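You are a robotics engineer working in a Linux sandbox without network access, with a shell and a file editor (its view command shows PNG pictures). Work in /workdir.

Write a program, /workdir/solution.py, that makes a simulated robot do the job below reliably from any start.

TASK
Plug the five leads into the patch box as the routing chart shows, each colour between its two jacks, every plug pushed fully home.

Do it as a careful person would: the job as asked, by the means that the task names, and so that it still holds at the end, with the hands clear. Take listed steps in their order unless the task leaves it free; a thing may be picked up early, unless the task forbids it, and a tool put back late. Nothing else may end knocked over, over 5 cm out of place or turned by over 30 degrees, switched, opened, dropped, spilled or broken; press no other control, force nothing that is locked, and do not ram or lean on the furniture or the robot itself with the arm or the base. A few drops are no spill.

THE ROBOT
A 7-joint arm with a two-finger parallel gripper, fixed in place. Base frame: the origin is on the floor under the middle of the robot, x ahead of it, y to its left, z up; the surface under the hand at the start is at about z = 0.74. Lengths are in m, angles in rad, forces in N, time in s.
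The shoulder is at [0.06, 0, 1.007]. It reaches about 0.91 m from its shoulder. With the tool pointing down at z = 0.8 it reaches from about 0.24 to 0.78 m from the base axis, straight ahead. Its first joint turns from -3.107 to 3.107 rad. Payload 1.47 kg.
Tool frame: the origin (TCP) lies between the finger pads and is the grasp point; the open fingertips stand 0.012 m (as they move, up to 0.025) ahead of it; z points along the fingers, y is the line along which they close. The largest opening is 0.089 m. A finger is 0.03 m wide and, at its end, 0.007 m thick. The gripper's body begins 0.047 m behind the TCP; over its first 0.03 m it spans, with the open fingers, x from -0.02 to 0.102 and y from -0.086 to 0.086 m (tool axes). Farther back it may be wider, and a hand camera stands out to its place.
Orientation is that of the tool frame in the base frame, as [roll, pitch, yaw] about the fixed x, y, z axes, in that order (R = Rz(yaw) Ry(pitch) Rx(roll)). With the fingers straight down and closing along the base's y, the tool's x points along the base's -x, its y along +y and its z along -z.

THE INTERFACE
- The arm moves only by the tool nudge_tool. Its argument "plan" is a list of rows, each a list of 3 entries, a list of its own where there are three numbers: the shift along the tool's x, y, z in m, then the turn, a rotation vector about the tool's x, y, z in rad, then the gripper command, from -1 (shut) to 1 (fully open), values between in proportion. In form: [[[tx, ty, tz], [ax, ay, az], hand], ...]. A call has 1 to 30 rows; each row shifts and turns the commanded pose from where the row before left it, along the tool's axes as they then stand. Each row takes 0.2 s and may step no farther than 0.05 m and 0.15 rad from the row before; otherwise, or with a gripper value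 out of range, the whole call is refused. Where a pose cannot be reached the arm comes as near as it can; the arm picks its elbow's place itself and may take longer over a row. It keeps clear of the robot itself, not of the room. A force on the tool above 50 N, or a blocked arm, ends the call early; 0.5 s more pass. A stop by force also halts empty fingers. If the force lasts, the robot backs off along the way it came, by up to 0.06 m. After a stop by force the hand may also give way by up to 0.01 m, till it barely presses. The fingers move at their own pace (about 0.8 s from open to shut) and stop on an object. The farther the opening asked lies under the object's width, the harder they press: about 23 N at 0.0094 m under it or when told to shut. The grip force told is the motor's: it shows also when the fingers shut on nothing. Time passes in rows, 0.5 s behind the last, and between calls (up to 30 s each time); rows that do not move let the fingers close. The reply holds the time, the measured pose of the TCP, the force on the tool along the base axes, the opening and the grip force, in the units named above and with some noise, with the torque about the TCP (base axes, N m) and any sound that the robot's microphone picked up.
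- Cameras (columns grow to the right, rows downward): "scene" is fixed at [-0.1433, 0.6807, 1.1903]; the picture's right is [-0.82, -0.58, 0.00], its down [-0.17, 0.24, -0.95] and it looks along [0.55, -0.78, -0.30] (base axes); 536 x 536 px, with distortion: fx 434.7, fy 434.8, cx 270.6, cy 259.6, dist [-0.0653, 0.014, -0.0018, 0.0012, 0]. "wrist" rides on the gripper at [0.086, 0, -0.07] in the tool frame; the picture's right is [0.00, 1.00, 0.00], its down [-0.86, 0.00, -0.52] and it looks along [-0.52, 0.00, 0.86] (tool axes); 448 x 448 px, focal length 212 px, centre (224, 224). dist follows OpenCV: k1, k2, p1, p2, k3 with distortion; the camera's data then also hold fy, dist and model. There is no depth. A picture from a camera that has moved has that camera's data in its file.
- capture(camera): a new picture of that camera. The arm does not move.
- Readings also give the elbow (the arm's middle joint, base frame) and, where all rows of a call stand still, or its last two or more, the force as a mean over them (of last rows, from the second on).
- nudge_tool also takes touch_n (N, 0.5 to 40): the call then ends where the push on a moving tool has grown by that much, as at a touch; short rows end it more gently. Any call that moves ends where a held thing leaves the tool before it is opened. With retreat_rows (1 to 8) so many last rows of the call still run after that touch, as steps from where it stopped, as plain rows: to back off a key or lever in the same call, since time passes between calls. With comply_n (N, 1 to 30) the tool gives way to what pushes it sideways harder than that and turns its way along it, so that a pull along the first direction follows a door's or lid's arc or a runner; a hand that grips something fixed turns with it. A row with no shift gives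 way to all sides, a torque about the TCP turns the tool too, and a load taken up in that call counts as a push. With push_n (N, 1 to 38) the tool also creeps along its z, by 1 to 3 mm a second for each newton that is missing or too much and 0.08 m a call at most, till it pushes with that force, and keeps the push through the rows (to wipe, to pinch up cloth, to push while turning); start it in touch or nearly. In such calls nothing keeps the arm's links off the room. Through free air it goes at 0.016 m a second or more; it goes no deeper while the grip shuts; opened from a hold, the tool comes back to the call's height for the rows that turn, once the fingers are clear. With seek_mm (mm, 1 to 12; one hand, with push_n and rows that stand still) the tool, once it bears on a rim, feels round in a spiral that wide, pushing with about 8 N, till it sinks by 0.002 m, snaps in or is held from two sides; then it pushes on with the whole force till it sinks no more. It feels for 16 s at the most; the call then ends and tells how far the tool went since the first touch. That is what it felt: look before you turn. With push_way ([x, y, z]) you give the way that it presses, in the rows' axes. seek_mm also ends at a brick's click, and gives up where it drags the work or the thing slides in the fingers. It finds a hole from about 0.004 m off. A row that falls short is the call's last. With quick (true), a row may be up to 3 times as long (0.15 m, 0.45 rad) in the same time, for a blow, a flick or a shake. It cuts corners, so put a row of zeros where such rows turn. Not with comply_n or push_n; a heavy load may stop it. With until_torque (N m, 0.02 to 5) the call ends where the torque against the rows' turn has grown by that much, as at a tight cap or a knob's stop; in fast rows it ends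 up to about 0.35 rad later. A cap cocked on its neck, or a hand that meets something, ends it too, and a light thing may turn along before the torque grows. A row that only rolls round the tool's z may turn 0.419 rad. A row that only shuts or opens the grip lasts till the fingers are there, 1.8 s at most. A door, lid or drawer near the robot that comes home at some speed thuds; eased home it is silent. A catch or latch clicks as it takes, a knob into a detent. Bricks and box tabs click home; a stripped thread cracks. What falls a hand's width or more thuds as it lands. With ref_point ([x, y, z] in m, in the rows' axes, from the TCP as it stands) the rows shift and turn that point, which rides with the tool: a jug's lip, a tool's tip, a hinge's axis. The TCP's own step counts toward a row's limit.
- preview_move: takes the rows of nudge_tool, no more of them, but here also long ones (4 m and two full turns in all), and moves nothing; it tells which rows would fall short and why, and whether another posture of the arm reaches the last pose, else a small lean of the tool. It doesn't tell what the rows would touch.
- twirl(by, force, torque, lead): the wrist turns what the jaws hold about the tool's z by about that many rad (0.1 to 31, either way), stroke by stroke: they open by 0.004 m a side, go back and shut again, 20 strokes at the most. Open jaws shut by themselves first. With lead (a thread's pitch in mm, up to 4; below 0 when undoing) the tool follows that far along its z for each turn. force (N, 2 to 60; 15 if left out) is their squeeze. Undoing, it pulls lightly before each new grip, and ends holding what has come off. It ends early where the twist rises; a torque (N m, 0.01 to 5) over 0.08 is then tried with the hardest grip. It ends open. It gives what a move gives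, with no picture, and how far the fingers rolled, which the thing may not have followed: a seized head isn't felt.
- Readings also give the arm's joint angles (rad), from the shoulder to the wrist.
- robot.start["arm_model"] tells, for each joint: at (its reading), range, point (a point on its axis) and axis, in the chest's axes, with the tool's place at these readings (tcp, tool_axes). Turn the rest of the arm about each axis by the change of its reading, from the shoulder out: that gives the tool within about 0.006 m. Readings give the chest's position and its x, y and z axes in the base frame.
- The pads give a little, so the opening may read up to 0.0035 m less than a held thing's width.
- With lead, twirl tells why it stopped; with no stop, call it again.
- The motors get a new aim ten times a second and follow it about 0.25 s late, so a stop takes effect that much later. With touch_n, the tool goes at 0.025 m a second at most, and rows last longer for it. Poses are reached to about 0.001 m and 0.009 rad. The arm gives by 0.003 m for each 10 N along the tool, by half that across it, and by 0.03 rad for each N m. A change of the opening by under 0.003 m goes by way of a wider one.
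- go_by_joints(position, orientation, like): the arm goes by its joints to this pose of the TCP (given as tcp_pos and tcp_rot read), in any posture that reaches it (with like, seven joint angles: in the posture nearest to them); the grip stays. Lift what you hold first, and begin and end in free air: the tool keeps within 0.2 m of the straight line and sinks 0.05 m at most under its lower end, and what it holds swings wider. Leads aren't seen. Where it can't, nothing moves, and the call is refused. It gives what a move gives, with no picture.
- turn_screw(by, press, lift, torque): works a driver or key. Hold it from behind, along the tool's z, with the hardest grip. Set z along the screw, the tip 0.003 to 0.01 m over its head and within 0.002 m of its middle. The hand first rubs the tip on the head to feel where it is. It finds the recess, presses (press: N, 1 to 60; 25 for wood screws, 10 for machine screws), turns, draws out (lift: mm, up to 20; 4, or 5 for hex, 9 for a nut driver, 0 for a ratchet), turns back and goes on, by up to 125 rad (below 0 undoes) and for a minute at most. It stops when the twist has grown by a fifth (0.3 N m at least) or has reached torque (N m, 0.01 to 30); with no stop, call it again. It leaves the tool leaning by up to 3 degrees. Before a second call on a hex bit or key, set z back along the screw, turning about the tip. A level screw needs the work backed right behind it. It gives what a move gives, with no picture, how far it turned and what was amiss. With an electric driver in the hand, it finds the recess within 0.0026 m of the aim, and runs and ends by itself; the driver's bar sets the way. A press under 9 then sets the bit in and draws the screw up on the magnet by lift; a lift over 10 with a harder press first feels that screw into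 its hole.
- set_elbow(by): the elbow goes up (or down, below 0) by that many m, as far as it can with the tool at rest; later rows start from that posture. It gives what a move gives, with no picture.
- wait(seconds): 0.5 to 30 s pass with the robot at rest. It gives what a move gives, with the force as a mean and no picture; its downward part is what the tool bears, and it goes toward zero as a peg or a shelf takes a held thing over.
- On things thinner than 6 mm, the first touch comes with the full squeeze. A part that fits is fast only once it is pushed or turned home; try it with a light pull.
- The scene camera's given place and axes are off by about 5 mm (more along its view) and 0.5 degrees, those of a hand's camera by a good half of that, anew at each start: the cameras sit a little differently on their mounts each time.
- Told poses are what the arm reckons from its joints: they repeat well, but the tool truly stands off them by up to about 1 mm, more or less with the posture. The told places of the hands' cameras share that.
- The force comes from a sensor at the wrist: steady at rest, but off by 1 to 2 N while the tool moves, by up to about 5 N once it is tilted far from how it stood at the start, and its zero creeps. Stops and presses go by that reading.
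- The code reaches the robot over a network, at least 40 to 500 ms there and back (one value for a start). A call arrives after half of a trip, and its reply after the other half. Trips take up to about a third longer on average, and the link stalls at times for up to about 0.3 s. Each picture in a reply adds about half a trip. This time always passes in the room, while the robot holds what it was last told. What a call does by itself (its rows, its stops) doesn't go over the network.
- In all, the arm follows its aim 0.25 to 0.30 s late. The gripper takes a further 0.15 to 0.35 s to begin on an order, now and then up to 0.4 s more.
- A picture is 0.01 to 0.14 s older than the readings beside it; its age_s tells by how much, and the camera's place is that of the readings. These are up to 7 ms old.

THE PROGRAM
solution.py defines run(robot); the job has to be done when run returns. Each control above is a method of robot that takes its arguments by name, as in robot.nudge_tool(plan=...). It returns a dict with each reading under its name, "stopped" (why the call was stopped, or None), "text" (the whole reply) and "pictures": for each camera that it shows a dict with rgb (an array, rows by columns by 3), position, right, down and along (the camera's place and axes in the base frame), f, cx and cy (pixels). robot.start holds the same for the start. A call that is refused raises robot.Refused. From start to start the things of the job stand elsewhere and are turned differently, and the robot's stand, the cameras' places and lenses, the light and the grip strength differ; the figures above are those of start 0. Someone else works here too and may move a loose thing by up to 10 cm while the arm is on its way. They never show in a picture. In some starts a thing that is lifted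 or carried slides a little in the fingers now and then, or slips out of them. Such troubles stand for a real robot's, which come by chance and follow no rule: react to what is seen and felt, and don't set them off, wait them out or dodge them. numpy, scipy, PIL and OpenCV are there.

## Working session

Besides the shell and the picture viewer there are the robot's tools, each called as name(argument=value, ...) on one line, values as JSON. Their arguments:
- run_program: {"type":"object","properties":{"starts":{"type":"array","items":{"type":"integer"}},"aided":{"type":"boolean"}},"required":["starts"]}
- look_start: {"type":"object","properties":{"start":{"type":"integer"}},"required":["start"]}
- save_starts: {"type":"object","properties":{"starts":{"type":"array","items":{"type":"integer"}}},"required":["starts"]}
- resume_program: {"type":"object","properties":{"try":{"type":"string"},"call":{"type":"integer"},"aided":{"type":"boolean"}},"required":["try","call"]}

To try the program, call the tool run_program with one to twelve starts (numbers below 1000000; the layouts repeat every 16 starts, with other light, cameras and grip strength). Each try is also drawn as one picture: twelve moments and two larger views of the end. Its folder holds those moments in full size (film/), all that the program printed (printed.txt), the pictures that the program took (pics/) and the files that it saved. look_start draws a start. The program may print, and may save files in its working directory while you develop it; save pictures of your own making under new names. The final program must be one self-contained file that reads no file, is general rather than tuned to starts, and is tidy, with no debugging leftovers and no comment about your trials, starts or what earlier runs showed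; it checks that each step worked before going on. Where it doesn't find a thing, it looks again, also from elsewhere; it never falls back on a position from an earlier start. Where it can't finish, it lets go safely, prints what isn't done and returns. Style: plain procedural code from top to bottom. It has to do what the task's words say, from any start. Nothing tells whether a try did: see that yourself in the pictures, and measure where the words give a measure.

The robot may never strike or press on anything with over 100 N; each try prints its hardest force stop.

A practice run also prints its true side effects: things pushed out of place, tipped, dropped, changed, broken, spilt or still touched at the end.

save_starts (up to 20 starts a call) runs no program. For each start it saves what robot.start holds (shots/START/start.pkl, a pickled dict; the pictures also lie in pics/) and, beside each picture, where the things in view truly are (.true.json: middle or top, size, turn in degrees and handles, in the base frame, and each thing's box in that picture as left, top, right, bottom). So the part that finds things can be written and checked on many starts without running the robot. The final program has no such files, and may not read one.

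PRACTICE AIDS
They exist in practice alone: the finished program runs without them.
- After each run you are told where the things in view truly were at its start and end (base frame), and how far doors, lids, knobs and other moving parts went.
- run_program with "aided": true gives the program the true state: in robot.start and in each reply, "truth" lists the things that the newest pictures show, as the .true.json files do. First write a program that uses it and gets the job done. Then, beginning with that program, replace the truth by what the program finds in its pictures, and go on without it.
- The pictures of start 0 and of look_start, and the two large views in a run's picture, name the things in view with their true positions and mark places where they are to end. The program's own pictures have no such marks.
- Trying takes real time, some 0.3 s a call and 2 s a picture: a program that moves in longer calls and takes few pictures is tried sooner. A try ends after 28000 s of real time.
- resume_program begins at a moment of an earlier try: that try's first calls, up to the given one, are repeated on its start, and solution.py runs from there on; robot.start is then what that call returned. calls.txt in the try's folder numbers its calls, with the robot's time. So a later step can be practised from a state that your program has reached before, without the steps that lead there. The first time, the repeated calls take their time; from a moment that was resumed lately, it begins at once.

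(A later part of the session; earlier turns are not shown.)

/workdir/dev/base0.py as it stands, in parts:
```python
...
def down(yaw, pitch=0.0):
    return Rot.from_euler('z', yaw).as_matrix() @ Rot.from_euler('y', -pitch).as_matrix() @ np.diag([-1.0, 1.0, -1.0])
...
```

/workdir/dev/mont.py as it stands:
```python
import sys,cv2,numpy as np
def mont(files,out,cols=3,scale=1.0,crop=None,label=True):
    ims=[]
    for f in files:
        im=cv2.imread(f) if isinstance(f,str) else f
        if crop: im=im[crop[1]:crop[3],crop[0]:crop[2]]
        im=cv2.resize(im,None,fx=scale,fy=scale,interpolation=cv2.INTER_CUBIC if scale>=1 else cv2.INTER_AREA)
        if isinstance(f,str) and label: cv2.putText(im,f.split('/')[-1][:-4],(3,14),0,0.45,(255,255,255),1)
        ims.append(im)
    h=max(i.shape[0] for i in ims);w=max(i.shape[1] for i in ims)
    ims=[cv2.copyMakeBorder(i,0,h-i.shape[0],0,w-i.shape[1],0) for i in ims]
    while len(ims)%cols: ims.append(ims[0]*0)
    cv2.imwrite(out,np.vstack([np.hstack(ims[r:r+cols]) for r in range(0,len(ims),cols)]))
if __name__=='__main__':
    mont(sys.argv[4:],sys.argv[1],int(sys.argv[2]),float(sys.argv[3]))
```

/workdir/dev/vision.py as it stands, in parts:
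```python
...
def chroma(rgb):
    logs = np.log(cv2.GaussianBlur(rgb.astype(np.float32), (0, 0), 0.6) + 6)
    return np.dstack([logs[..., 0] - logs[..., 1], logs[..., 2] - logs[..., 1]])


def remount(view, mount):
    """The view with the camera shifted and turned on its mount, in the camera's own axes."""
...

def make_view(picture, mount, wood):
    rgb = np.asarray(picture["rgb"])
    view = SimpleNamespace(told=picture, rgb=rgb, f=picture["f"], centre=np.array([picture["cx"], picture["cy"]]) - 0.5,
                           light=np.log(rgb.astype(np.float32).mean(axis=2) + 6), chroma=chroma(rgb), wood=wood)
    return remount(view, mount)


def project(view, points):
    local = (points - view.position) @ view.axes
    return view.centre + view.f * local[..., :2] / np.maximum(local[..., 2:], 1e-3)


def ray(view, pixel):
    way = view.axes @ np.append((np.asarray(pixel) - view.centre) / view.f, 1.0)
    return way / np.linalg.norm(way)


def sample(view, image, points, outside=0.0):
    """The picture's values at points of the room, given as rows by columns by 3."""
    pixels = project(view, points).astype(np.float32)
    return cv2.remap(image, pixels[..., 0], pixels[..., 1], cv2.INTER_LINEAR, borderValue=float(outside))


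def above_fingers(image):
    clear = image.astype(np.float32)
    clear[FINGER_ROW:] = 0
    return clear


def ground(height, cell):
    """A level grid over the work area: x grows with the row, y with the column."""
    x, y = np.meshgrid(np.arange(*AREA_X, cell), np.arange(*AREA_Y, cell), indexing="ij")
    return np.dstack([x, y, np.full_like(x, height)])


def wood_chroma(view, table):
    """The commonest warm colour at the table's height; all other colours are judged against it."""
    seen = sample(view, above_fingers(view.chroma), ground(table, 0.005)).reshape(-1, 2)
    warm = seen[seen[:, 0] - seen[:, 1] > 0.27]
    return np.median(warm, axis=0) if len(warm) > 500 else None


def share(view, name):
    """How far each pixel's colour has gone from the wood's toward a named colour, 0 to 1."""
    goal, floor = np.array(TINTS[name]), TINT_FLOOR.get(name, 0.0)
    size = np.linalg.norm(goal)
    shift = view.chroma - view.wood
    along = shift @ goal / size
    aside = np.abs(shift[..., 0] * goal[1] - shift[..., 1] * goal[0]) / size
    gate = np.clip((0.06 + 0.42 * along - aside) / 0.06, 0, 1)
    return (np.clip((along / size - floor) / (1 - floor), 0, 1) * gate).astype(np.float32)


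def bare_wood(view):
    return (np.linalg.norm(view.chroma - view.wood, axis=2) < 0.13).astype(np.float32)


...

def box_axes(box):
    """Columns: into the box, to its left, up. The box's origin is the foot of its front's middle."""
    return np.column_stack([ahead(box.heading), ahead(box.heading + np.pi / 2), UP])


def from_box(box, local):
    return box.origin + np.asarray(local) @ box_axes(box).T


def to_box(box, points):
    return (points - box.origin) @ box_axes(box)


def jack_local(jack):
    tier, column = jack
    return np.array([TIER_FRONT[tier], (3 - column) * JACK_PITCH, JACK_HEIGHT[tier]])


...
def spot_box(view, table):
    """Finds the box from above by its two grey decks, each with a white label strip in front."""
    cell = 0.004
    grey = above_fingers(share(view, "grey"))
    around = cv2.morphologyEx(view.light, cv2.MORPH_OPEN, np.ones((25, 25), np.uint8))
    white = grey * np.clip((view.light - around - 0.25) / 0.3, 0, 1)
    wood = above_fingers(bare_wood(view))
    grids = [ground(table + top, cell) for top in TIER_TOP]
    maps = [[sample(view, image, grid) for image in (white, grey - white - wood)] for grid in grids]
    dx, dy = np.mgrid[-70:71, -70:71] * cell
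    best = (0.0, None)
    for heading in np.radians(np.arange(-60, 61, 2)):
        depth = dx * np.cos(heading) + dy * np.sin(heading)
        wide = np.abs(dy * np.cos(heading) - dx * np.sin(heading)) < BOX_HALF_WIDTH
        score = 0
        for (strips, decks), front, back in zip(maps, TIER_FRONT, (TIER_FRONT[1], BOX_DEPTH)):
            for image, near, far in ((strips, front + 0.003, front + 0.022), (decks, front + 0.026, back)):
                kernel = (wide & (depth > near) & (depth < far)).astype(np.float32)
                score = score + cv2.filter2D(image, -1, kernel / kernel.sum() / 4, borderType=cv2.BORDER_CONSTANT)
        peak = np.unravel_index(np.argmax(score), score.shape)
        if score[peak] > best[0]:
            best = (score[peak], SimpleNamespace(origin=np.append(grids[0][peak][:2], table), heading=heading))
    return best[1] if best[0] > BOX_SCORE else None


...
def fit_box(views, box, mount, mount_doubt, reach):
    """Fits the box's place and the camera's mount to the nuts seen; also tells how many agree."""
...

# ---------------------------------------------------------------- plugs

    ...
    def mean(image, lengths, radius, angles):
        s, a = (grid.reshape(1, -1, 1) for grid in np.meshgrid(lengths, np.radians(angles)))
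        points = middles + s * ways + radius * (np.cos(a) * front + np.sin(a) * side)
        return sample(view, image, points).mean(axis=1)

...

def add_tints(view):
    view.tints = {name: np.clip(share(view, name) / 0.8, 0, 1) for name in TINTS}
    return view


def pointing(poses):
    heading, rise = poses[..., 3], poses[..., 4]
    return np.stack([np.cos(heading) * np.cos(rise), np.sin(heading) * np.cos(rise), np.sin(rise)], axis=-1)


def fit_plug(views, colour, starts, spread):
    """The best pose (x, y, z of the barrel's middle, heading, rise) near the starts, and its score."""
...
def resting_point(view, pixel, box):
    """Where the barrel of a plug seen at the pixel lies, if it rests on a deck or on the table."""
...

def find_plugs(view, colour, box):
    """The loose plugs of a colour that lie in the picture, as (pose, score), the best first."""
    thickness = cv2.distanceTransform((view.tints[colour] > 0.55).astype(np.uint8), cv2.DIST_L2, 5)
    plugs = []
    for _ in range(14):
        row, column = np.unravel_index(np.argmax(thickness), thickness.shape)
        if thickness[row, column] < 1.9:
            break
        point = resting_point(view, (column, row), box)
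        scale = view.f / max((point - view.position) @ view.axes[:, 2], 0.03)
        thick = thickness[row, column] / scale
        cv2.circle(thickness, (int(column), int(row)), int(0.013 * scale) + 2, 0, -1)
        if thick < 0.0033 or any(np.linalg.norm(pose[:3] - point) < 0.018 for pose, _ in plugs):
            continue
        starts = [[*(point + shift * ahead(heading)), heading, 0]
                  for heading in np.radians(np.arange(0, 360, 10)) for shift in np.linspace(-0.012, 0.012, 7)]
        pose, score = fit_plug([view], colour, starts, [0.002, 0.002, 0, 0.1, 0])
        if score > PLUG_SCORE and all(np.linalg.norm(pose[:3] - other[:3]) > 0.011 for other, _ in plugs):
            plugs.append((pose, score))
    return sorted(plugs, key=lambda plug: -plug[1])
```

View /workdir/v/a.png

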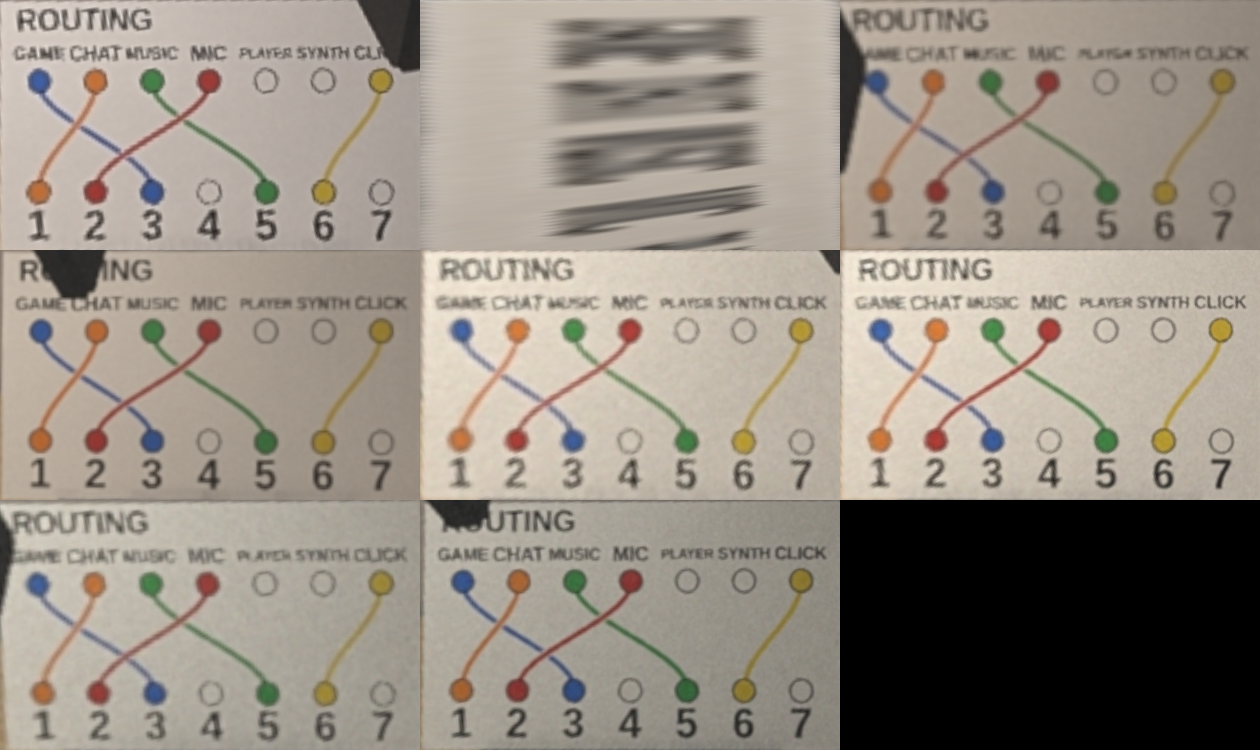

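```bash
cd /workdir; cat > dev/head.py <<'EOF'
"""Plugs the five leads into the patch box as the routing chart shows.

The robot finds the desk, the box and the chart with its wrist camera. It then takes the leads one
by one: it lifts a lead clear by one plug, lays the other plug down beside the box, pushes the held
plug into its lower jack, and fetches the laid plug for the upper jack.
"""
from types import SimpleNamespace

import cv2
import numpy as np
from scipy.optimize import least_squares
from scipy.spatial.transform import Rotation

# The robot. The hand is a set of balls (x, y, z, radius) in the tool frame.
UP = np.array([0.0, 0.0, 1.0])
SHOULDER = np.array([0.06, 0.0, 1.007])
WRIST_REACH, WRIST_BACK, WRIST_UP, LEAST_RADIUS = 0.635, 0.076, 0.247, 0.2
FULL_OPENING, PLUG_OPENING = 0.089, 0.028
FINGERTIP, CAMERA_BACK, FINGER_ROW = 0.025, 0.086, 246
FINGER_BALLS = np.array([[-0.01, 0.003, 0.019, 0.006], [0.01, 0.003, 0.019, 0.006],
                         [0, 0.005, -0.002, 0.015], [0, 0.02, -0.03, 0.017]])
BODY_BALLS = np.array([[0, -0.045, -0.065, 0.022], [0, 0.045, -0.065, 0.022], [0, 0, -0.075, 0.03],
                       [0, -0.02, -0.11, 0.048], [0, 0.02, -0.11, 0.048], [0.086, 0, -0.075, 0.022],
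                       [0, 0, -0.18, 0.05], [0, 0, -0.26, 0.06]])
MOUNT_DOUBT = np.array([0.003, 0.003, 0.008, 0.006, 0.006, 0.006])

# The desk: its rough height and the part of the room that is searched.
ROUGH_TABLE = 0.74
AREA_X, AREA_Y = (0.10, 0.95), (-0.65, 0.65)

# Colours, as shifts of (log red/green, log blue/green) from the wood's.
COLOURS = ("red", "orange", "yellow", "green", "blue")
TINTS = {"red": (0.58, 0.18), "orange": (0.34, -0.25), "yellow": (0.0, -0.52), "green": (-0.54, -0.19),
         "blue": (-0.38, 0.64), "grey": (-0.13, 0.18)}
TINT_FLOOR = {"blue": 0.58}

# The patch box. A jack is (tier, column): tier 0 is the lower one, column 0 the leftmost.
BOX_HALF_WIDTH, BOX_DEPTH, JACK_PITCH = 0.178, 0.2, 0.048
TIER_FRONT, TIER_TOP, JACK_HEIGHT = (0.0, 0.08), (0.052, 0.104), (0.026, 0.078)
BOX_BLOCKS = [((front, -BOX_HALF_WIDTH, 0), (BOX_DEPTH, BOX_HALF_WIDTH, top)) for front, top in zip(TIER_FRONT, TIER_TOP)]
JACKS = [(tier, column) for tier in (0, 1) for column in range(7)]
NUT_CELL = 0.0004

# The chart: its sheet's corners, clockwise from the top left, and its dots as shares of the sheet.
SHEET = np.array([[0.057, 0.21, 0.279], [0.057, -0.21, 0.279], [-0.062, -0.21, 0.071], [-0.062, 0.21, 0.071]])
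DOT_ROWS, DOT_COLUMNS = (0.764, 0.324), 0.095 + 0.135 * np.arange(7)
CHART_BLOCKS = [((-0.09, -0.16, 0), (0.09, 0.16, 0.01)), ((-0.06, -0.16, 0), (0.09, 0.16, 0.08))] + [
    ((-0.065 + 0.02 * k, -0.21, 0.068 + 0.035 * k), (-0.035 + 0.02 * k, 0.21, 0.105 + 0.035 * k)) for k in range(6)]

# A lead. A plug's pose is (x, y, z of its barrel's middle, heading, rise).
BARREL_LENGTH, BARREL_RADIUS, TIP_AHEAD, PIN_LENGTH = 0.034, 0.0065, 0.053, 0.030
CABLE_LENGTH, HANG_LENGTH, HANG_BACK = 0.40, 0.493, 0.065
GRIP_BACK, GRIP_ABOVE = 0.002, 0.0197
PLUG_SCORE = 0.45


class Stuck(Exception):
    """The job cannot go on."""
EOF
cat > dev/motion.py <<'EOF'


# ---------------------------------------------------------------- geometry

def wrap(angle):
    return (angle + np.pi) % (2 * np.pi) - np.pi


def ahead(heading):
    return np.stack([np.cos(heading), np.sin(heading), np.zeros_like(heading)], axis=-1)


def polar(point):
    x, y = point[..., 0] - SHOULDER[0], point[..., 1] - SHOULDER[1]
    return np.hypot(x, y), np.arctan2(y, x)


def frame_axes(thing):
    """Columns: into the thing, to its left, up."""
    return np.column_stack([ahead(thing.heading), ahead(thing.heading + np.pi / 2), UP])


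def from_frame(thing, local):
    return thing.origin + np.asarray(local) @ frame_axes(thing).T


def to_frame(thing, points):
    return (points - thing.origin) @ frame_axes(thing)


def block_gap(thing, blocks, points):
    """The distance of each point from the nearest of a thing's blocks."""
    local = to_frame(thing, points)
    return np.min([np.linalg.norm(local - np.clip(local, low, high), axis=-1) for low, high in blocks], axis=0)


def tool_axes(heading, pitch=0.0):
    """Fingers down, the camera looking along heading; pitch swings the fingers forward."""
    return Rotation.from_euler("ZY", [heading, -pitch]).as_matrix() @ np.diag([-1.0, 1.0, -1.0])


def farthest(height):
    """How far from the first joint's axis the upright tool reaches at a height."""
    return WRIST_BACK + np.sqrt(max(WRIST_REACH ** 2 - (height + WRIST_UP - SHOULDER[2]) ** 2, 0.02))


def within_reach(point):
    radius, bearing = polar(point)
    return point + (np.clip(radius, LEAST_RADIUS, farthest(point[2])) - radius) * ahead(bearing)


def clearance(job, pos, axes):
    """The gap that the hand would leave to the box, the chart and the wall."""
    finger = FINGER_BALLS + [0, max(job.opening, 2 * BARREL_RADIUS) / 2, 0, 0]
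    balls = np.vstack([finger, finger * [1, -1, 1, 1], BODY_BALLS])
    centres = pos + balls[:, :3] @ axes.T
    gaps = [centres[:, 1] - job.wall]
    gaps += [block_gap(thing, blocks, centres) for thing, blocks in ((job.box, BOX_BLOCKS), (job.chart, CHART_BLOCKS)) if thing]
    return float(np.min(np.array(gaps) - balls[:, 3]))


# ---------------------------------------------------------------- moving

def measured(job):
    return np.array(job.reading["tcp_pos"]), Rotation.from_euler("xyz", job.reading["tcp_rot"]).as_matrix()


def wound_heading(job):
    """The tool's heading, counting the whole turn that the last joint may have made."""
    guess = np.pi + polar(job.pos)[1] - job.reading["joint angles"][6]
    return guess + wrap(np.arctan2(-job.axes[0, 1], job.axes[1, 1]) - guess)


def winding(job, target, heading):
    """The same heading, give or take a whole turn, such that the last joint gets there."""
    radius, bearing = polar(target)
    start = wound_heading(job)
    nearest, elbow_help = start + wrap(heading - start), 0.3 if radius < 0.48 else 0.0
    return nearest if -elbow_help < nearest - bearing < 2 * np.pi + elbow_help else bearing + (heading - bearing) % (2 * np.pi)


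def send(job, poses, **options):
    """Runs the tool through (position, axes) poses; tells whether it got through unstopped."""
    hand = float(np.clip(2 * job.opening / FULL_OPENING - 1, -1, 1))
    for first in range(0, len(poses), 30):
        plan = []
        for pos, axes in poses[first:first + 30]:
            turn = Rotation.from_matrix(job.axes.T @ axes).as_rotvec()
            plan.append([(job.axes.T @ (pos - job.pos)).tolist(), turn.tolist(), hand])
            job.pos, job.axes = pos, axes
        job.reading = job.robot.nudge_tool(plan=plan, **options)
        job.heard += "snap" in job.reading["text"].partition("heard")[2]
        if job.reading["stopped"] or "push_n" in options:
            job.pos, job.axes = measured(job)
            return not job.reading["stopped"]
    return True


def arc(start, target, headings, pitch, step):
    """Poses that swing round the robot's base from a (position, axes) pose, easing in and out."""
    (r0, a0), (r1, a1) = polar(start[0]), polar(target)
    lean = Rotation.from_matrix(tool_axes(headings[0], pitch).T @ start[1]).as_rotvec()
    length = np.linalg.norm([r1 - r0, max(r0, r1) * (a1 - a0), target[2] - start[0][2]])
    rows = int(max(length / step, (abs(headings[1] - headings[0]) + np.linalg.norm(lean)) / 0.14)) + 1
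    speeds = np.r_[0.5, np.ones(rows - 1), 0.5, 0.1]
    poses = []
    for t in np.cumsum(speeds) / speeds.sum():
        pos = SHOULDER + (r0 + t * (r1 - r0)) * ahead(a0 + t * (a1 - a0))
        pos[2] = start[0][2] + t * (target[2] - start[0][2])
        axes = tool_axes(headings[0] + t * (headings[1] - headings[0]), pitch)
        poses.append((pos, axes @ Rotation.from_rotvec((1 - t) * lean).as_matrix()))
    return poses


def travel(job, target, heading, pitch=0.0, step=0.045):
    """Goes through free air to a pose, by a higher way where the direct one comes near something."""
    target = np.asarray(target, float)
    first, last = wound_heading(job), winding(job, target, heading)
    start = (job.pos, job.axes)
    margin = min(0.02, clearance(job, *start) - 0.002, clearance(job, target, tool_axes(last, pitch)) - 0.002)
    ways = [arc(start, target, (first, last), pitch, step)]
    for height in job.table + np.array([0.17, 0.24, 0.34]):
        over_start, over_end = (within_reach(np.append(end[:2], max(end[2], height))) for end in (job.pos, target))
        rise = arc(start, over_start, (first, first), 0.0, step)
        cross = arc(rise[-1], over_end, (first, last), 0.0, step)
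        ways.append(rise + cross + arc(cross[-1], target, (last, last), pitch, step))
    for poses in ways:
        if all(clearance(job, *pose) > margin for pose in poses):
            send(job, poses)
            return np.linalg.norm(measured(job)[0] - target) < 0.01
    return False


def slide(job, target, step=0.03, **options):
    """Moves the tool along a straight line without turning it."""
    rows = int(np.linalg.norm(target - job.pos) / step) + 1
    return send(job, [(job.pos + (target - job.pos) * (i + 1) / rows, job.axes) for i in range(rows)], **options)


def set_opening(job, opening):
    job.opening = opening
    send(job, [(job.pos, job.axes)])
EOF
python3 - <<'EOF'
s=open('/workdir/dev/vision.py').read()
a=s.index('def box_axes'); b=s.index('def jack_local')
s=s[:a]+s[b:]
s=s.replace('from_box(','from_frame(').replace('to_box(','to_frame(')
s=s.replace("    return best[1] if best[0] > BOX_SCORE else None","    return best[1], best[0]")
s=s.replace('''def jack_local(jack):
''','''def jack_local(jack):
    """A jack's mouth in the box's frame, whose origin is the foot of the middle of its front."""
''')
s=s.replace('''each with a white label strip in front."""''','''each with a white label strip; also gives a score."""''')
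a=s.index('def add_tints'); b=s.index('def pointing')
s=s[:a]+s[b:]
a=s.index('def make_view'); b=s.index('def project')
s=s[:a]+'''def make_view(picture, mount, wood):
    rgb = np.asarray(picture["rgb"])
    view = SimpleNamespace(told=picture, rgb=rgb, f=picture["f"], centre=np.array([picture["cx"], picture["cy"]]) - 0.5,
                           light=np.log(rgb.astype(np.float32).mean(axis=2) + 6), chroma=chroma(rgb))
    view = remount(view, mount)
    view.wood = wood_chroma(view) if wood is None else wood
    view.tints = {name: share(view, name) for name in TINTS}
    return view


def look(job):
    return make_view(job.robot.capture(camera="wrist")["pictures"]["wrist"], job.mount, job.wood)


'''+s[b:]
a=s.index('def wood_chroma'); b=s.index('def share')
s=s[:a]+'''def wood_chroma(view):
    """The commonest warm colour at the table's height; all other colours are judged against it."""
    seen = sample(view, above_fingers(view.chroma), ground(ROUGH_TABLE, 0.005)).reshape(-1, 2)
    warmth = seen[:, 0] - seen[:, 1]
    return np.median(seen[warmth >= 0.75 * np.percentile(warmth, 97)], axis=0)


'''+s[b:]
s=s.replace("return (np.clip((along / size - floor) / (1 - floor), 0, 1) * gate)","return (np.clip((along / size - floor) / (1 - floor) / 0.78, 0, 1) * gate)")
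s=s.replace('''    return (np.linalg.norm(view.chroma - view.wood, axis=2) < 0.13).astype(np.float32)''','''    return above_fingers(np.linalg.norm(cv2.GaussianBlur(view.chroma, (0, 0), 1.2) - view.wood, axis=2) < 0.1)''')
s=s.replace('grey = above_fingers(share(view, "grey"))','grey = above_fingers(view.tints["grey"])').replace("wood = above_fingers(bare_wood(view))","wood = bare_wood(view)")
a=s.index('# ---------------------------------------------------------------- plugs')
s=s[:a]+'''# ---------------------------------------------------------------- the chart

def sheet_corners(view):
    """Bright four-sided patches in the picture, which shows the room upside down."""
    blue = cv2.GaussianBlur(view.rgb[..., 2], (0, 0), 0.8)
    for level in np.percentile(blue, 99.5) * np.arange(0.9, 0.45, -0.05):
        for outline in cv2.findContours((blue > level).astype(np.uint8), cv2.RETR_EXTERNAL, cv2.CHAIN_APPROX_NONE)[0]:
            hull = cv2.convexHull(outline)
            if cv2.contourArea(outline) < 3000 or len(hull) < 4:
                continue
            corners = cv2.approxPolyN(hull, 4).reshape(-1, 2).astype(np.float32)
            if len(corners) == 4 and cv2.contourArea(outline) > 0.85 * cv2.contourArea(corners):
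                rows = corners[np.argsort(-corners[:, 1])]
                yield np.vstack([rows[:2][np.argsort(-rows[:2, 0])], rows[2:][np.argsort(rows[2:, 0])]])


def read_chart(view, table):
    """The chart's place and, for each colour, its lower and upper jack; None if it cannot be read."""
    def place(x):
        return SimpleNamespace(origin=np.array([x[0], x[1], table]), heading=x[2])

    for corners in sheet_corners(view):
        sight = ray(view, corners.mean(axis=0))
        guess = [*(view.position + 0.5 * sight)[:2], np.arctan2(sight[1], sight[0])]
        fit = least_squares(lambda x: (project(view, from_frame(place(x), SHEET)) - corners).ravel(), guess)
        if np.abs(fit.fun).max() > 5:
            continue
        unit = cv2.getPerspectiveTransform(np.float32([[0, 0], [1, 0], [1, 1], [0, 1]]), corners)
        dots = cv2.perspectiveTransform(np.float32([[(x, y) for x in DOT_COLUMNS] for y in DOT_ROWS]), unit)
        marks = {colour: cv2.remap(cv2.blur(view.tints[colour], (3, 3)), dots[..., 0], dots[..., 1], cv2.INTER_LINEAR) > 0.45
                 for colour in COLOURS}
        if all((mark.sum(axis=1) == 1).all() for mark in marks.values()) and sum(marks.values()).max() == 1:
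            return place(fit.x), {colour: [(tier, int(mark[tier].argmax())) for tier in (0, 1)] for colour, mark in marks.items()}
    return None


'''+s[a:]
a=s.index('def find_plugs')
s=s[:a]+'''def seated_pose(box, jack):
    middle = from_frame(box, jack_local(jack) - [TIP_AHEAD - PIN_LENGTH, 0, 0])
    return np.array([*middle, box.heading, 0.0])


def loose_tint(job, view, colour):
    """A colour's share of each pixel, leaving out the chart and the plugs that are in their jacks."""
    tint = view.tints[colour].copy()
    sheet = from_frame(job.chart, SHEET)
    patch = sheet[0] + np.array([(a * (sheet[1] - sheet[0]) + b * (sheet[3] - sheet[0]))
                                 for a in np.linspace(0, 1, 15) for b in np.linspace(0, 1, 9)])
    patches = [patch[(patch - view.position) @ view.axes[:, 2] > 0.03]]
    for jack in job.routing[colour]:
        if jack in job.filled:
            corners = [(x, y, z) for x in (-0.043, 0) for y in (-0.009, 0.009) for z in (-0.009, 0.009)]
            patches.append(from_frame(job.box, jack_local(jack) + corners))
    for points in patches:
        if len(points) > 2 and np.all((points - view.position) @ view.axes[:, 2] > 0.02):
            cv2.fillConvexPoly(tint, cv2.convexHull(project(view, points).astype(np.int32)), 0)
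    return tint


def find_plugs(job, view, colour):
    """The poses of the loose plugs of a colour that lie in the picture, each with a score, the best first."""
    thickness = cv2.distanceTransform((loose_tint(job, view, colour) > 0.55).astype(np.uint8), cv2.DIST_L2, 5)
    plugs = []
    for _ in range(14):
        row, column = np.unravel_index(np.argmax(thickness), thickness.shape)
        if thickness[row, column] < 1.9:
            break
        point = resting_point(view, (column, row), job.box)
        scale = view.f / max((point - view.position) @ view.axes[:, 2], 0.03)
        thick = thickness[row, column] / scale
        cv2.circle(thickness, (int(column), int(row)), int(0.013 * scale) + 2, 0, -1)
        known = any(np.linalg.norm(pose[:3] - point) < 0.018 for pose, _ in plugs)
        if known or not 0.0033 < thick < 0.014 or polar(point)[0] > 0.85 or point[0] < AREA_X[0]:
            continue
        starts = [[*(point + shift * ahead(heading)), heading, 0]
                  for heading in np.radians(np.arange(0, 360, 10)) for shift in np.linspace(-0.012, 0.012, 7)]
        pose, score = fit_plug([view], colour, starts, [0.002, 0.002, 0, 0.1, 0])
        if score > PLUG_SCORE and all(np.linalg.norm(pose[:3] - other[:3]) > 0.011 for other, _ in plugs):
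            plugs.append((pose, score))
    return sorted(plugs, key=lambda plug: -plug[1])


def crossings(job, view):
    """For each (lower, upper) pair of colours, how clearly the upper lead cuts through the lower one's line."""
    cell = 0.0015
    grid = ground(job.table + 0.004, cell)
    sharp = (grid - view.position) @ view.axes[:, 2] < 0.42
    maps = {colour: sharp * sample(view, above_fingers(loose_tint(job, view, colour)), grid) for colour in COLOURS}
    found = {}
    for lower, line in maps.items():
        spots = np.argwhere(sum(maps.values()) - line > 0.3).astype(np.float32)
        if not len(spots):
            continue
        bridged = np.zeros(len(spots))
        for angle in np.radians(np.arange(0, 180, 10)):
            places = spots[:, None] + np.arange(-15, 16)[:, None] * np.float32([np.cos(angle), np.sin(angle)])
            along = cv2.remap(line, places[..., 1].astype(np.float32), places[..., 0].astype(np.float32), cv2.INTER_LINEAR)
            for gap in (3, 6, 9):
                sides = np.minimum(along[:, 9 - gap:16 - gap].mean(axis=1), along[:, 15 + gap:22 + gap].mean(axis=1))
                bridged = np.maximum(bridged, sides - along[:, 14:17].mean(axis=1))
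        for upper in COLOURS:
            if upper != lower:
                found[lower, upper] = float(np.minimum(bridged, maps[upper][tuple(spots.astype(int).T)]).max())
    return found
'''
open('/workdir/dev/vision.py','w').write(s)
EOF
cat > dev/survey.py <<'EOF'


# ---------------------------------------------------------------- getting to know the desk

def look_down_at(job, point, height, heading):
    """A picture from a height over the table, with the point well clear of the fingers; None if out of reach."""
    for lift in np.arange(0, 0.25, 0.03):
        rise = height + lift
        target = within_reach(np.append(point[:2], job.table + rise) + (CAMERA_BACK - 0.25 * (rise + 0.07)) * ahead(heading))
        if clearance(job, target, tool_axes(heading)) > 0.02 and travel(job, target, heading):
            return look(job)
    return None


def note_desk(job, view):
    """Adds the bare wood in a view to the desk's outline; the wall stands at the desk's right end."""
    grid = ground(job.table, 0.01)
    wood = cv2.morphologyEx((sample(view, bare_wood(view), grid) > 0.5).astype(np.uint8), cv2.MORPH_OPEN, np.ones((3, 3)))
    _, labels, stats, _ = cv2.connectedComponentsWithStats(wood)
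    seen = grid[(labels > 0) & (stats[labels, cv2.CC_STAT_AREA] > 60)][:, :2]
    if len(seen):
        job.desk = cv2.convexHull(np.vstack([job.desk, seen]).astype(np.float32)).reshape(-1, 2)
        job.wall = float(job.desk[:, 1].min())
    return grid, wood


def locate_box(job):
    """Looks down on the desk, from further places if need be, till the whole box shows; returns that view."""
    places = [(0.36, -0.06, 0.15), (0.34, 0.1, 0.2), (0.42, -0.05, 0.25), (0.3, -0.1, 0.0), (0.33, 0.22, 0.1)]
    best = (None, 0.0, None)
    for x, y, pitch in places:
        place = np.array([x, y, job.table + 0.48])
        travel(job, place, polar(place)[1] + 0.3, pitch)
        view = look(job)
        job.wood = view.wood
        note_desk(job, view)
        best = max(best, (*spot_box(view, job.table), view), key=lambda found: found[1])
        if best[1] > 0.68:
            break
    if best[1] < 0.45:
        raise Stuck("the patch box was not found")
    job.box = best[0]
    return best[2]


def locate_chart(job):
    for x, y, turn, pitch in [(0.42, -0.04, 0.3, 0.55), (0.34, -0.1, 0.5, 0.6), (0.4, 0.0, 0.1, 0.75),
                              (0.36, 0.1, 0.15, 0.6), (0.4, -0.15, 0.4, 0.45), (0.3, 0.0, 0.3, 0.5)]:
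        place = np.array([x, y, job.table + 0.43])
        travel(job, place, polar(place)[1] + turn, pitch)
        reading = read_chart(look(job), job.table)
        if reading:
            job.chart, routing = reading
            job.routing = job.routing or routing
            return
    raise Stuck("the routing chart could not be read")


def feel_table(job, view):
    """Touches a bare spot of the desk with the shut fingers, for its height."""
    grid, wood = note_desk(job, view)
    room = cv2.distanceTransform(wood, cv2.DIST_L2, 5) * 0.01
    radius, bearing = polar(grid)
    worth = np.minimum(room, 0.06) + np.minimum(block_gap(job.box, BOX_BLOCKS, grid), 0.08) - 0.03 * np.abs(bearing)
    worth[(radius < 0.23) | (radius > 0.5)] = -1
    spot = grid[np.unravel_index(np.argmax(worth), worth.shape)]
    job.opening = 0.0
    if not travel(job, spot + 0.16 * UP, polar(spot)[1] + 0.3):
        raise Stuck("the desk is out of reach")
    slide(job, spot + (FINGERTIP + 0.02) * UP, step=0.02)
    if slide(job, spot + (FINGERTIP - 0.02) * UP, step=0.003, touch_n=3):
        raise Stuck("the desk was not felt")
    job.table = job.box.origin[2] = job.chart.origin[2] = measured(job)[0][2] - FINGERTIP
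    slide(job, job.pos + 0.11 * UP)


def measure_box(job):
    """Fits the box's place and the camera's mount to close views of the jacks."""
    job.opening = FULL_OPENING
    views = []
    for number, (depth, left, height, turn) in enumerate([
            (-0.03, 0.0, 0.15, 0.5), (-0.05, -0.06, 0.125, 0.25), (-0.04, -0.14, 0.13, 0.0), (0.0, -0.15, 0.15, 1.0),
            (-0.04, -0.08, 0.14, 0.7), (-0.06, -0.1, 0.17, 0.2)]):
        place = within_reach(from_frame(job.box, [depth, left, height]))
        if travel(job, place, max(job.box.heading + turn, polar(place)[1])):
            views.append(look(job))
        if number >= 3 and views:
            box, mount, agreeing = fit_box(views, job.box, job.mount, MOUNT_DOUBT, 0.018)
            if agreeing >= 12:
                job.box, job.mount = box, mount
                return True
    return False


def note_plugs(job, view, colours):
    """Brings the list of loose plugs up to date with what a view shows."""
    for colour in colours:
        seen = [pose for pose, _ in find_plugs(job, view, colour)]
        unseen = [pose for pose in job.loose[colour] if not in_plain_view(view, pose[:3])
                  and all(np.linalg.norm(pose[:3] - other[:3]) > 0.025 for other in seen)]
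        job.loose[colour] = (seen + unseen)[:sum(jack not in job.filled for jack in job.routing[colour])]


def in_plain_view(view, point):
    column, row = project(view, point)
    return 25 < column < view.rgb.shape[1] - 25 and 20 < row < FINGER_ROW - 10


def search(job, colours, further=False):
    """Looks over the desk till all loose plugs of these colours are known, and notes which lead lies on which."""
    places = [(0.29, -0.22), (0.45, -0.22), (0.61, -0.22), (0.52, 0.05), (0.32, 0.05), (0.3, 0.3), (0.52, 0.33)]
    job.opening = PLUG_OPENING
    for colour in colours:
        job.loose[colour] = []
    job.crossed = {}
    for number, place in enumerate(np.array(places)):
        view = look_down_at(job, place, 0.34 if further else 0.25, polar(place)[1] + (1.5 if further else 0.5))
        if view:
            note_desk(job, view)
            note_plugs(job, view, COLOURS)
            for pair, clearness in crossings(job, view).items():
                job.crossed[pair] = max(job.crossed.get(pair, 0.0), clearness)
        missing = [colour for colour in colours
                   if len(job.loose[colour]) < sum(jack not in job.filled for jack in job.routing[colour])]
        if not missing and (number >= 2 or len(colours) == 1):
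            return


def get_bearings(job):
    """Finds the desk, the box and the chart, and reads the routing."""
    for _ in range(3):
        view = locate_box(job)
        locate_chart(job)
        if not job.felt:
            feel_table(job, view)
            job.felt = True
        if measure_box(job):
            return
    raise Stuck("the jacks were not found")


def new_job(robot):
    job = SimpleNamespace(robot=robot, reading=robot.start, opening=FULL_OPENING, heard=0, mount=np.zeros(6), wood=None,
                          table=ROUGH_TABLE, felt=False, desk=np.zeros((0, 2)), wall=AREA_Y[0], box=None, chart=None,
                          routing={}, filled=set(), laid=set(), crossed={}, loose={colour: [] for colour in COLOURS},
                          setbacks=dict.fromkeys(COLOURS, 0))
    job.pos, job.axes = measured(job)
    return job
EOF
cat > dev/tail_survey.py <<'EOF'


import pickle
def run(robot):
    job = new_job(robot)
    log = []
    cap = robot.capture
    class R:
        start = robot.start
        def capture(self, camera):
            r = cap(camera=camera); log.append({'pic': r['pictures'][camera], 'truth': r.get('truth'), 'mount': job.mount, 'reading': {k: v for k, v in job.reading.items() if k not in ('pictures', 'truth')}}); return r
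        def nudge_tool(self, **kw):
            r = robot.nudge_tool(**kw)
            if r['stopped']: out.write('stop %s %s\n' % (r['tcp_pos'], r['stopped'][:120]))
            return r
    job.robot = R(); out = open('out.txt', 'w')
    try:
        get_bearings(job)
        out.write('t %.0f table %.4f box %s %.3f chart %s mount %s wall %.2f front %.2f\n%s\n' % (job.reading['time'], job.table, np.round(job.box.origin, 4), job.box.heading, np.round(job.chart.origin, 3), np.round(job.mount * 1e3, 1), job.wall, job.desk[:, 0].min(), job.routing))
        search(job, COLOURS)
        out.write('t %.0f %s %s\n' % (job.reading['time'], {c: len(v) for c, v in job.loose.items()}, {k: round(v, 2) for k, v in job.crossed.items() if v > 0.12}))
    finally:
        job.robot = None; job.reading = None
        pickle.dump((log, job), open('log.pkl', 'wb')); out.close()
EOF
cat > dev/load.py <<'EOF'
import pickle, glob, json, time, sys, os
sys.path.insert(0,'/workdir/dev')
for f in ['head','motion','vision','survey','work']:
    if os.path.exists(f'/workdir/dev/{f}.py'): exec(open(f'/workdir/dev/{f}.py').read())
from mont import mont
def tbox(T):
    for t in T:
        if t['name']=='patch box':
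            h=np.radians(t['yaw']+90); return SimpleNamespace(origin=np.append(np.array(t['centre'])[:2]-0.1*ahead(h)[:2],0.74),heading=h)
def tplugs(T, col):
    out = []
    lead = [t for t in T if t['name'] == col + ' lead']
    for t in T:
        if t['name'] == col + ' plug':
            c = np.array(t['centre']); d = None
            if lead:
                cs = np.array(lead[0]['corners']); k = np.argmin(np.abs(np.linalg.norm(cs - c, axis=1) - 0.039)); d = c - cs[k]; d /= np.linalg.norm(d)
            out.append((c, d))
    return out
EOF
cat dev/head.py dev/motion.py dev/vision.py dev/survey.py dev/tail_survey.py > solution.py
python3 - <<'EOF'
exec(open('/workdir/dev/load.py').read())
for f in sorted(glob.glob('/workdir/runs/007*/log.pkl')):
    L=pickle.load(open(f,'rb')); Z=np.zeros(6)
    v=make_view(L[0]['pictures']['wrist'],Z,None); b,s=spot_box(v,0.74)
    print(v.wood,s,[ (lambda r: r and (np.round(r[0].origin,3),r[1]['red']))(read_chart(make_view(r['pictures']['wrist'],Z,v.wood),0.74)) for r in L[:2]])
    job=SimpleNamespace(table=0.74,box=b,filled=set(),desk=np.zeros((0,2)))
    job.chart,job.routing=read_chart(v,0.74); note_desk(job,v)
    v=make_view(L[-1]['pictures']['wrist'],Z,v.wood); t0=time.time()
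    print(job.wall,[len(find_plugs(job,v,c)) for c in COLOURS],{k:round(x,2) for k,x in crossings(job,v).items() if x>0.1},time.time()-t0)
EOF
```

```text
[ 0.16567063 -0.23271522] 0.8515175 [(array([0.736, 0.007, 0.74 ]), [(0, 1), (1, 3)]), (array([0.738, 0.006, 0.74 ]), [(0, 1), (1, 3)])]
-0.5699999928474426 [2, 2, 2, 1, 2] {('orange', 'red'): 0.33} 0.4092578887939453
[ 0.1752386  -0.25146613] 0.8676033 [(array([0.777, 0.113, 0.74 ]), [(0, 1), (1, 3)]), (array([0.78 , 0.113, 0.74 ]), [(0, 1), (1, 3)])]
-0.41999998688697815 [2, 1, 2, 3, 2] {('red', 'orange'): 0.58, ('orange', 'red'): 0.52} 0.43208909034729004
[ 0.16376132 -0.2669135 ] 0.9003401 [(array([0.713, 0.047, 0.74 ]), [(0, 1), (1, 3)]), (array([0.711, 0.047, 0.74 ]), [(0, 1), (1, 3)])]
-0.5299999713897705 [2, 2, 2, 0, 2] {('red', 'orange'): 0.48, ('orange', 'red'): 0.94} 0.4621710777282715
[ 0.1403162  -0.24655157] 0.9035579 [(array([0.751, 0.103, 0.74 ]), [(0, 1), (1, 3)]), (array([0.747, 0.101, 0.74 ]), [(0, 1), (1, 3)])]
-0.41999998688697815 [2, 1, 2, 2, 2] {('red', 'orange'): 0.55, ('orange', 'red'): 0.25} 0.5408098697662354
```

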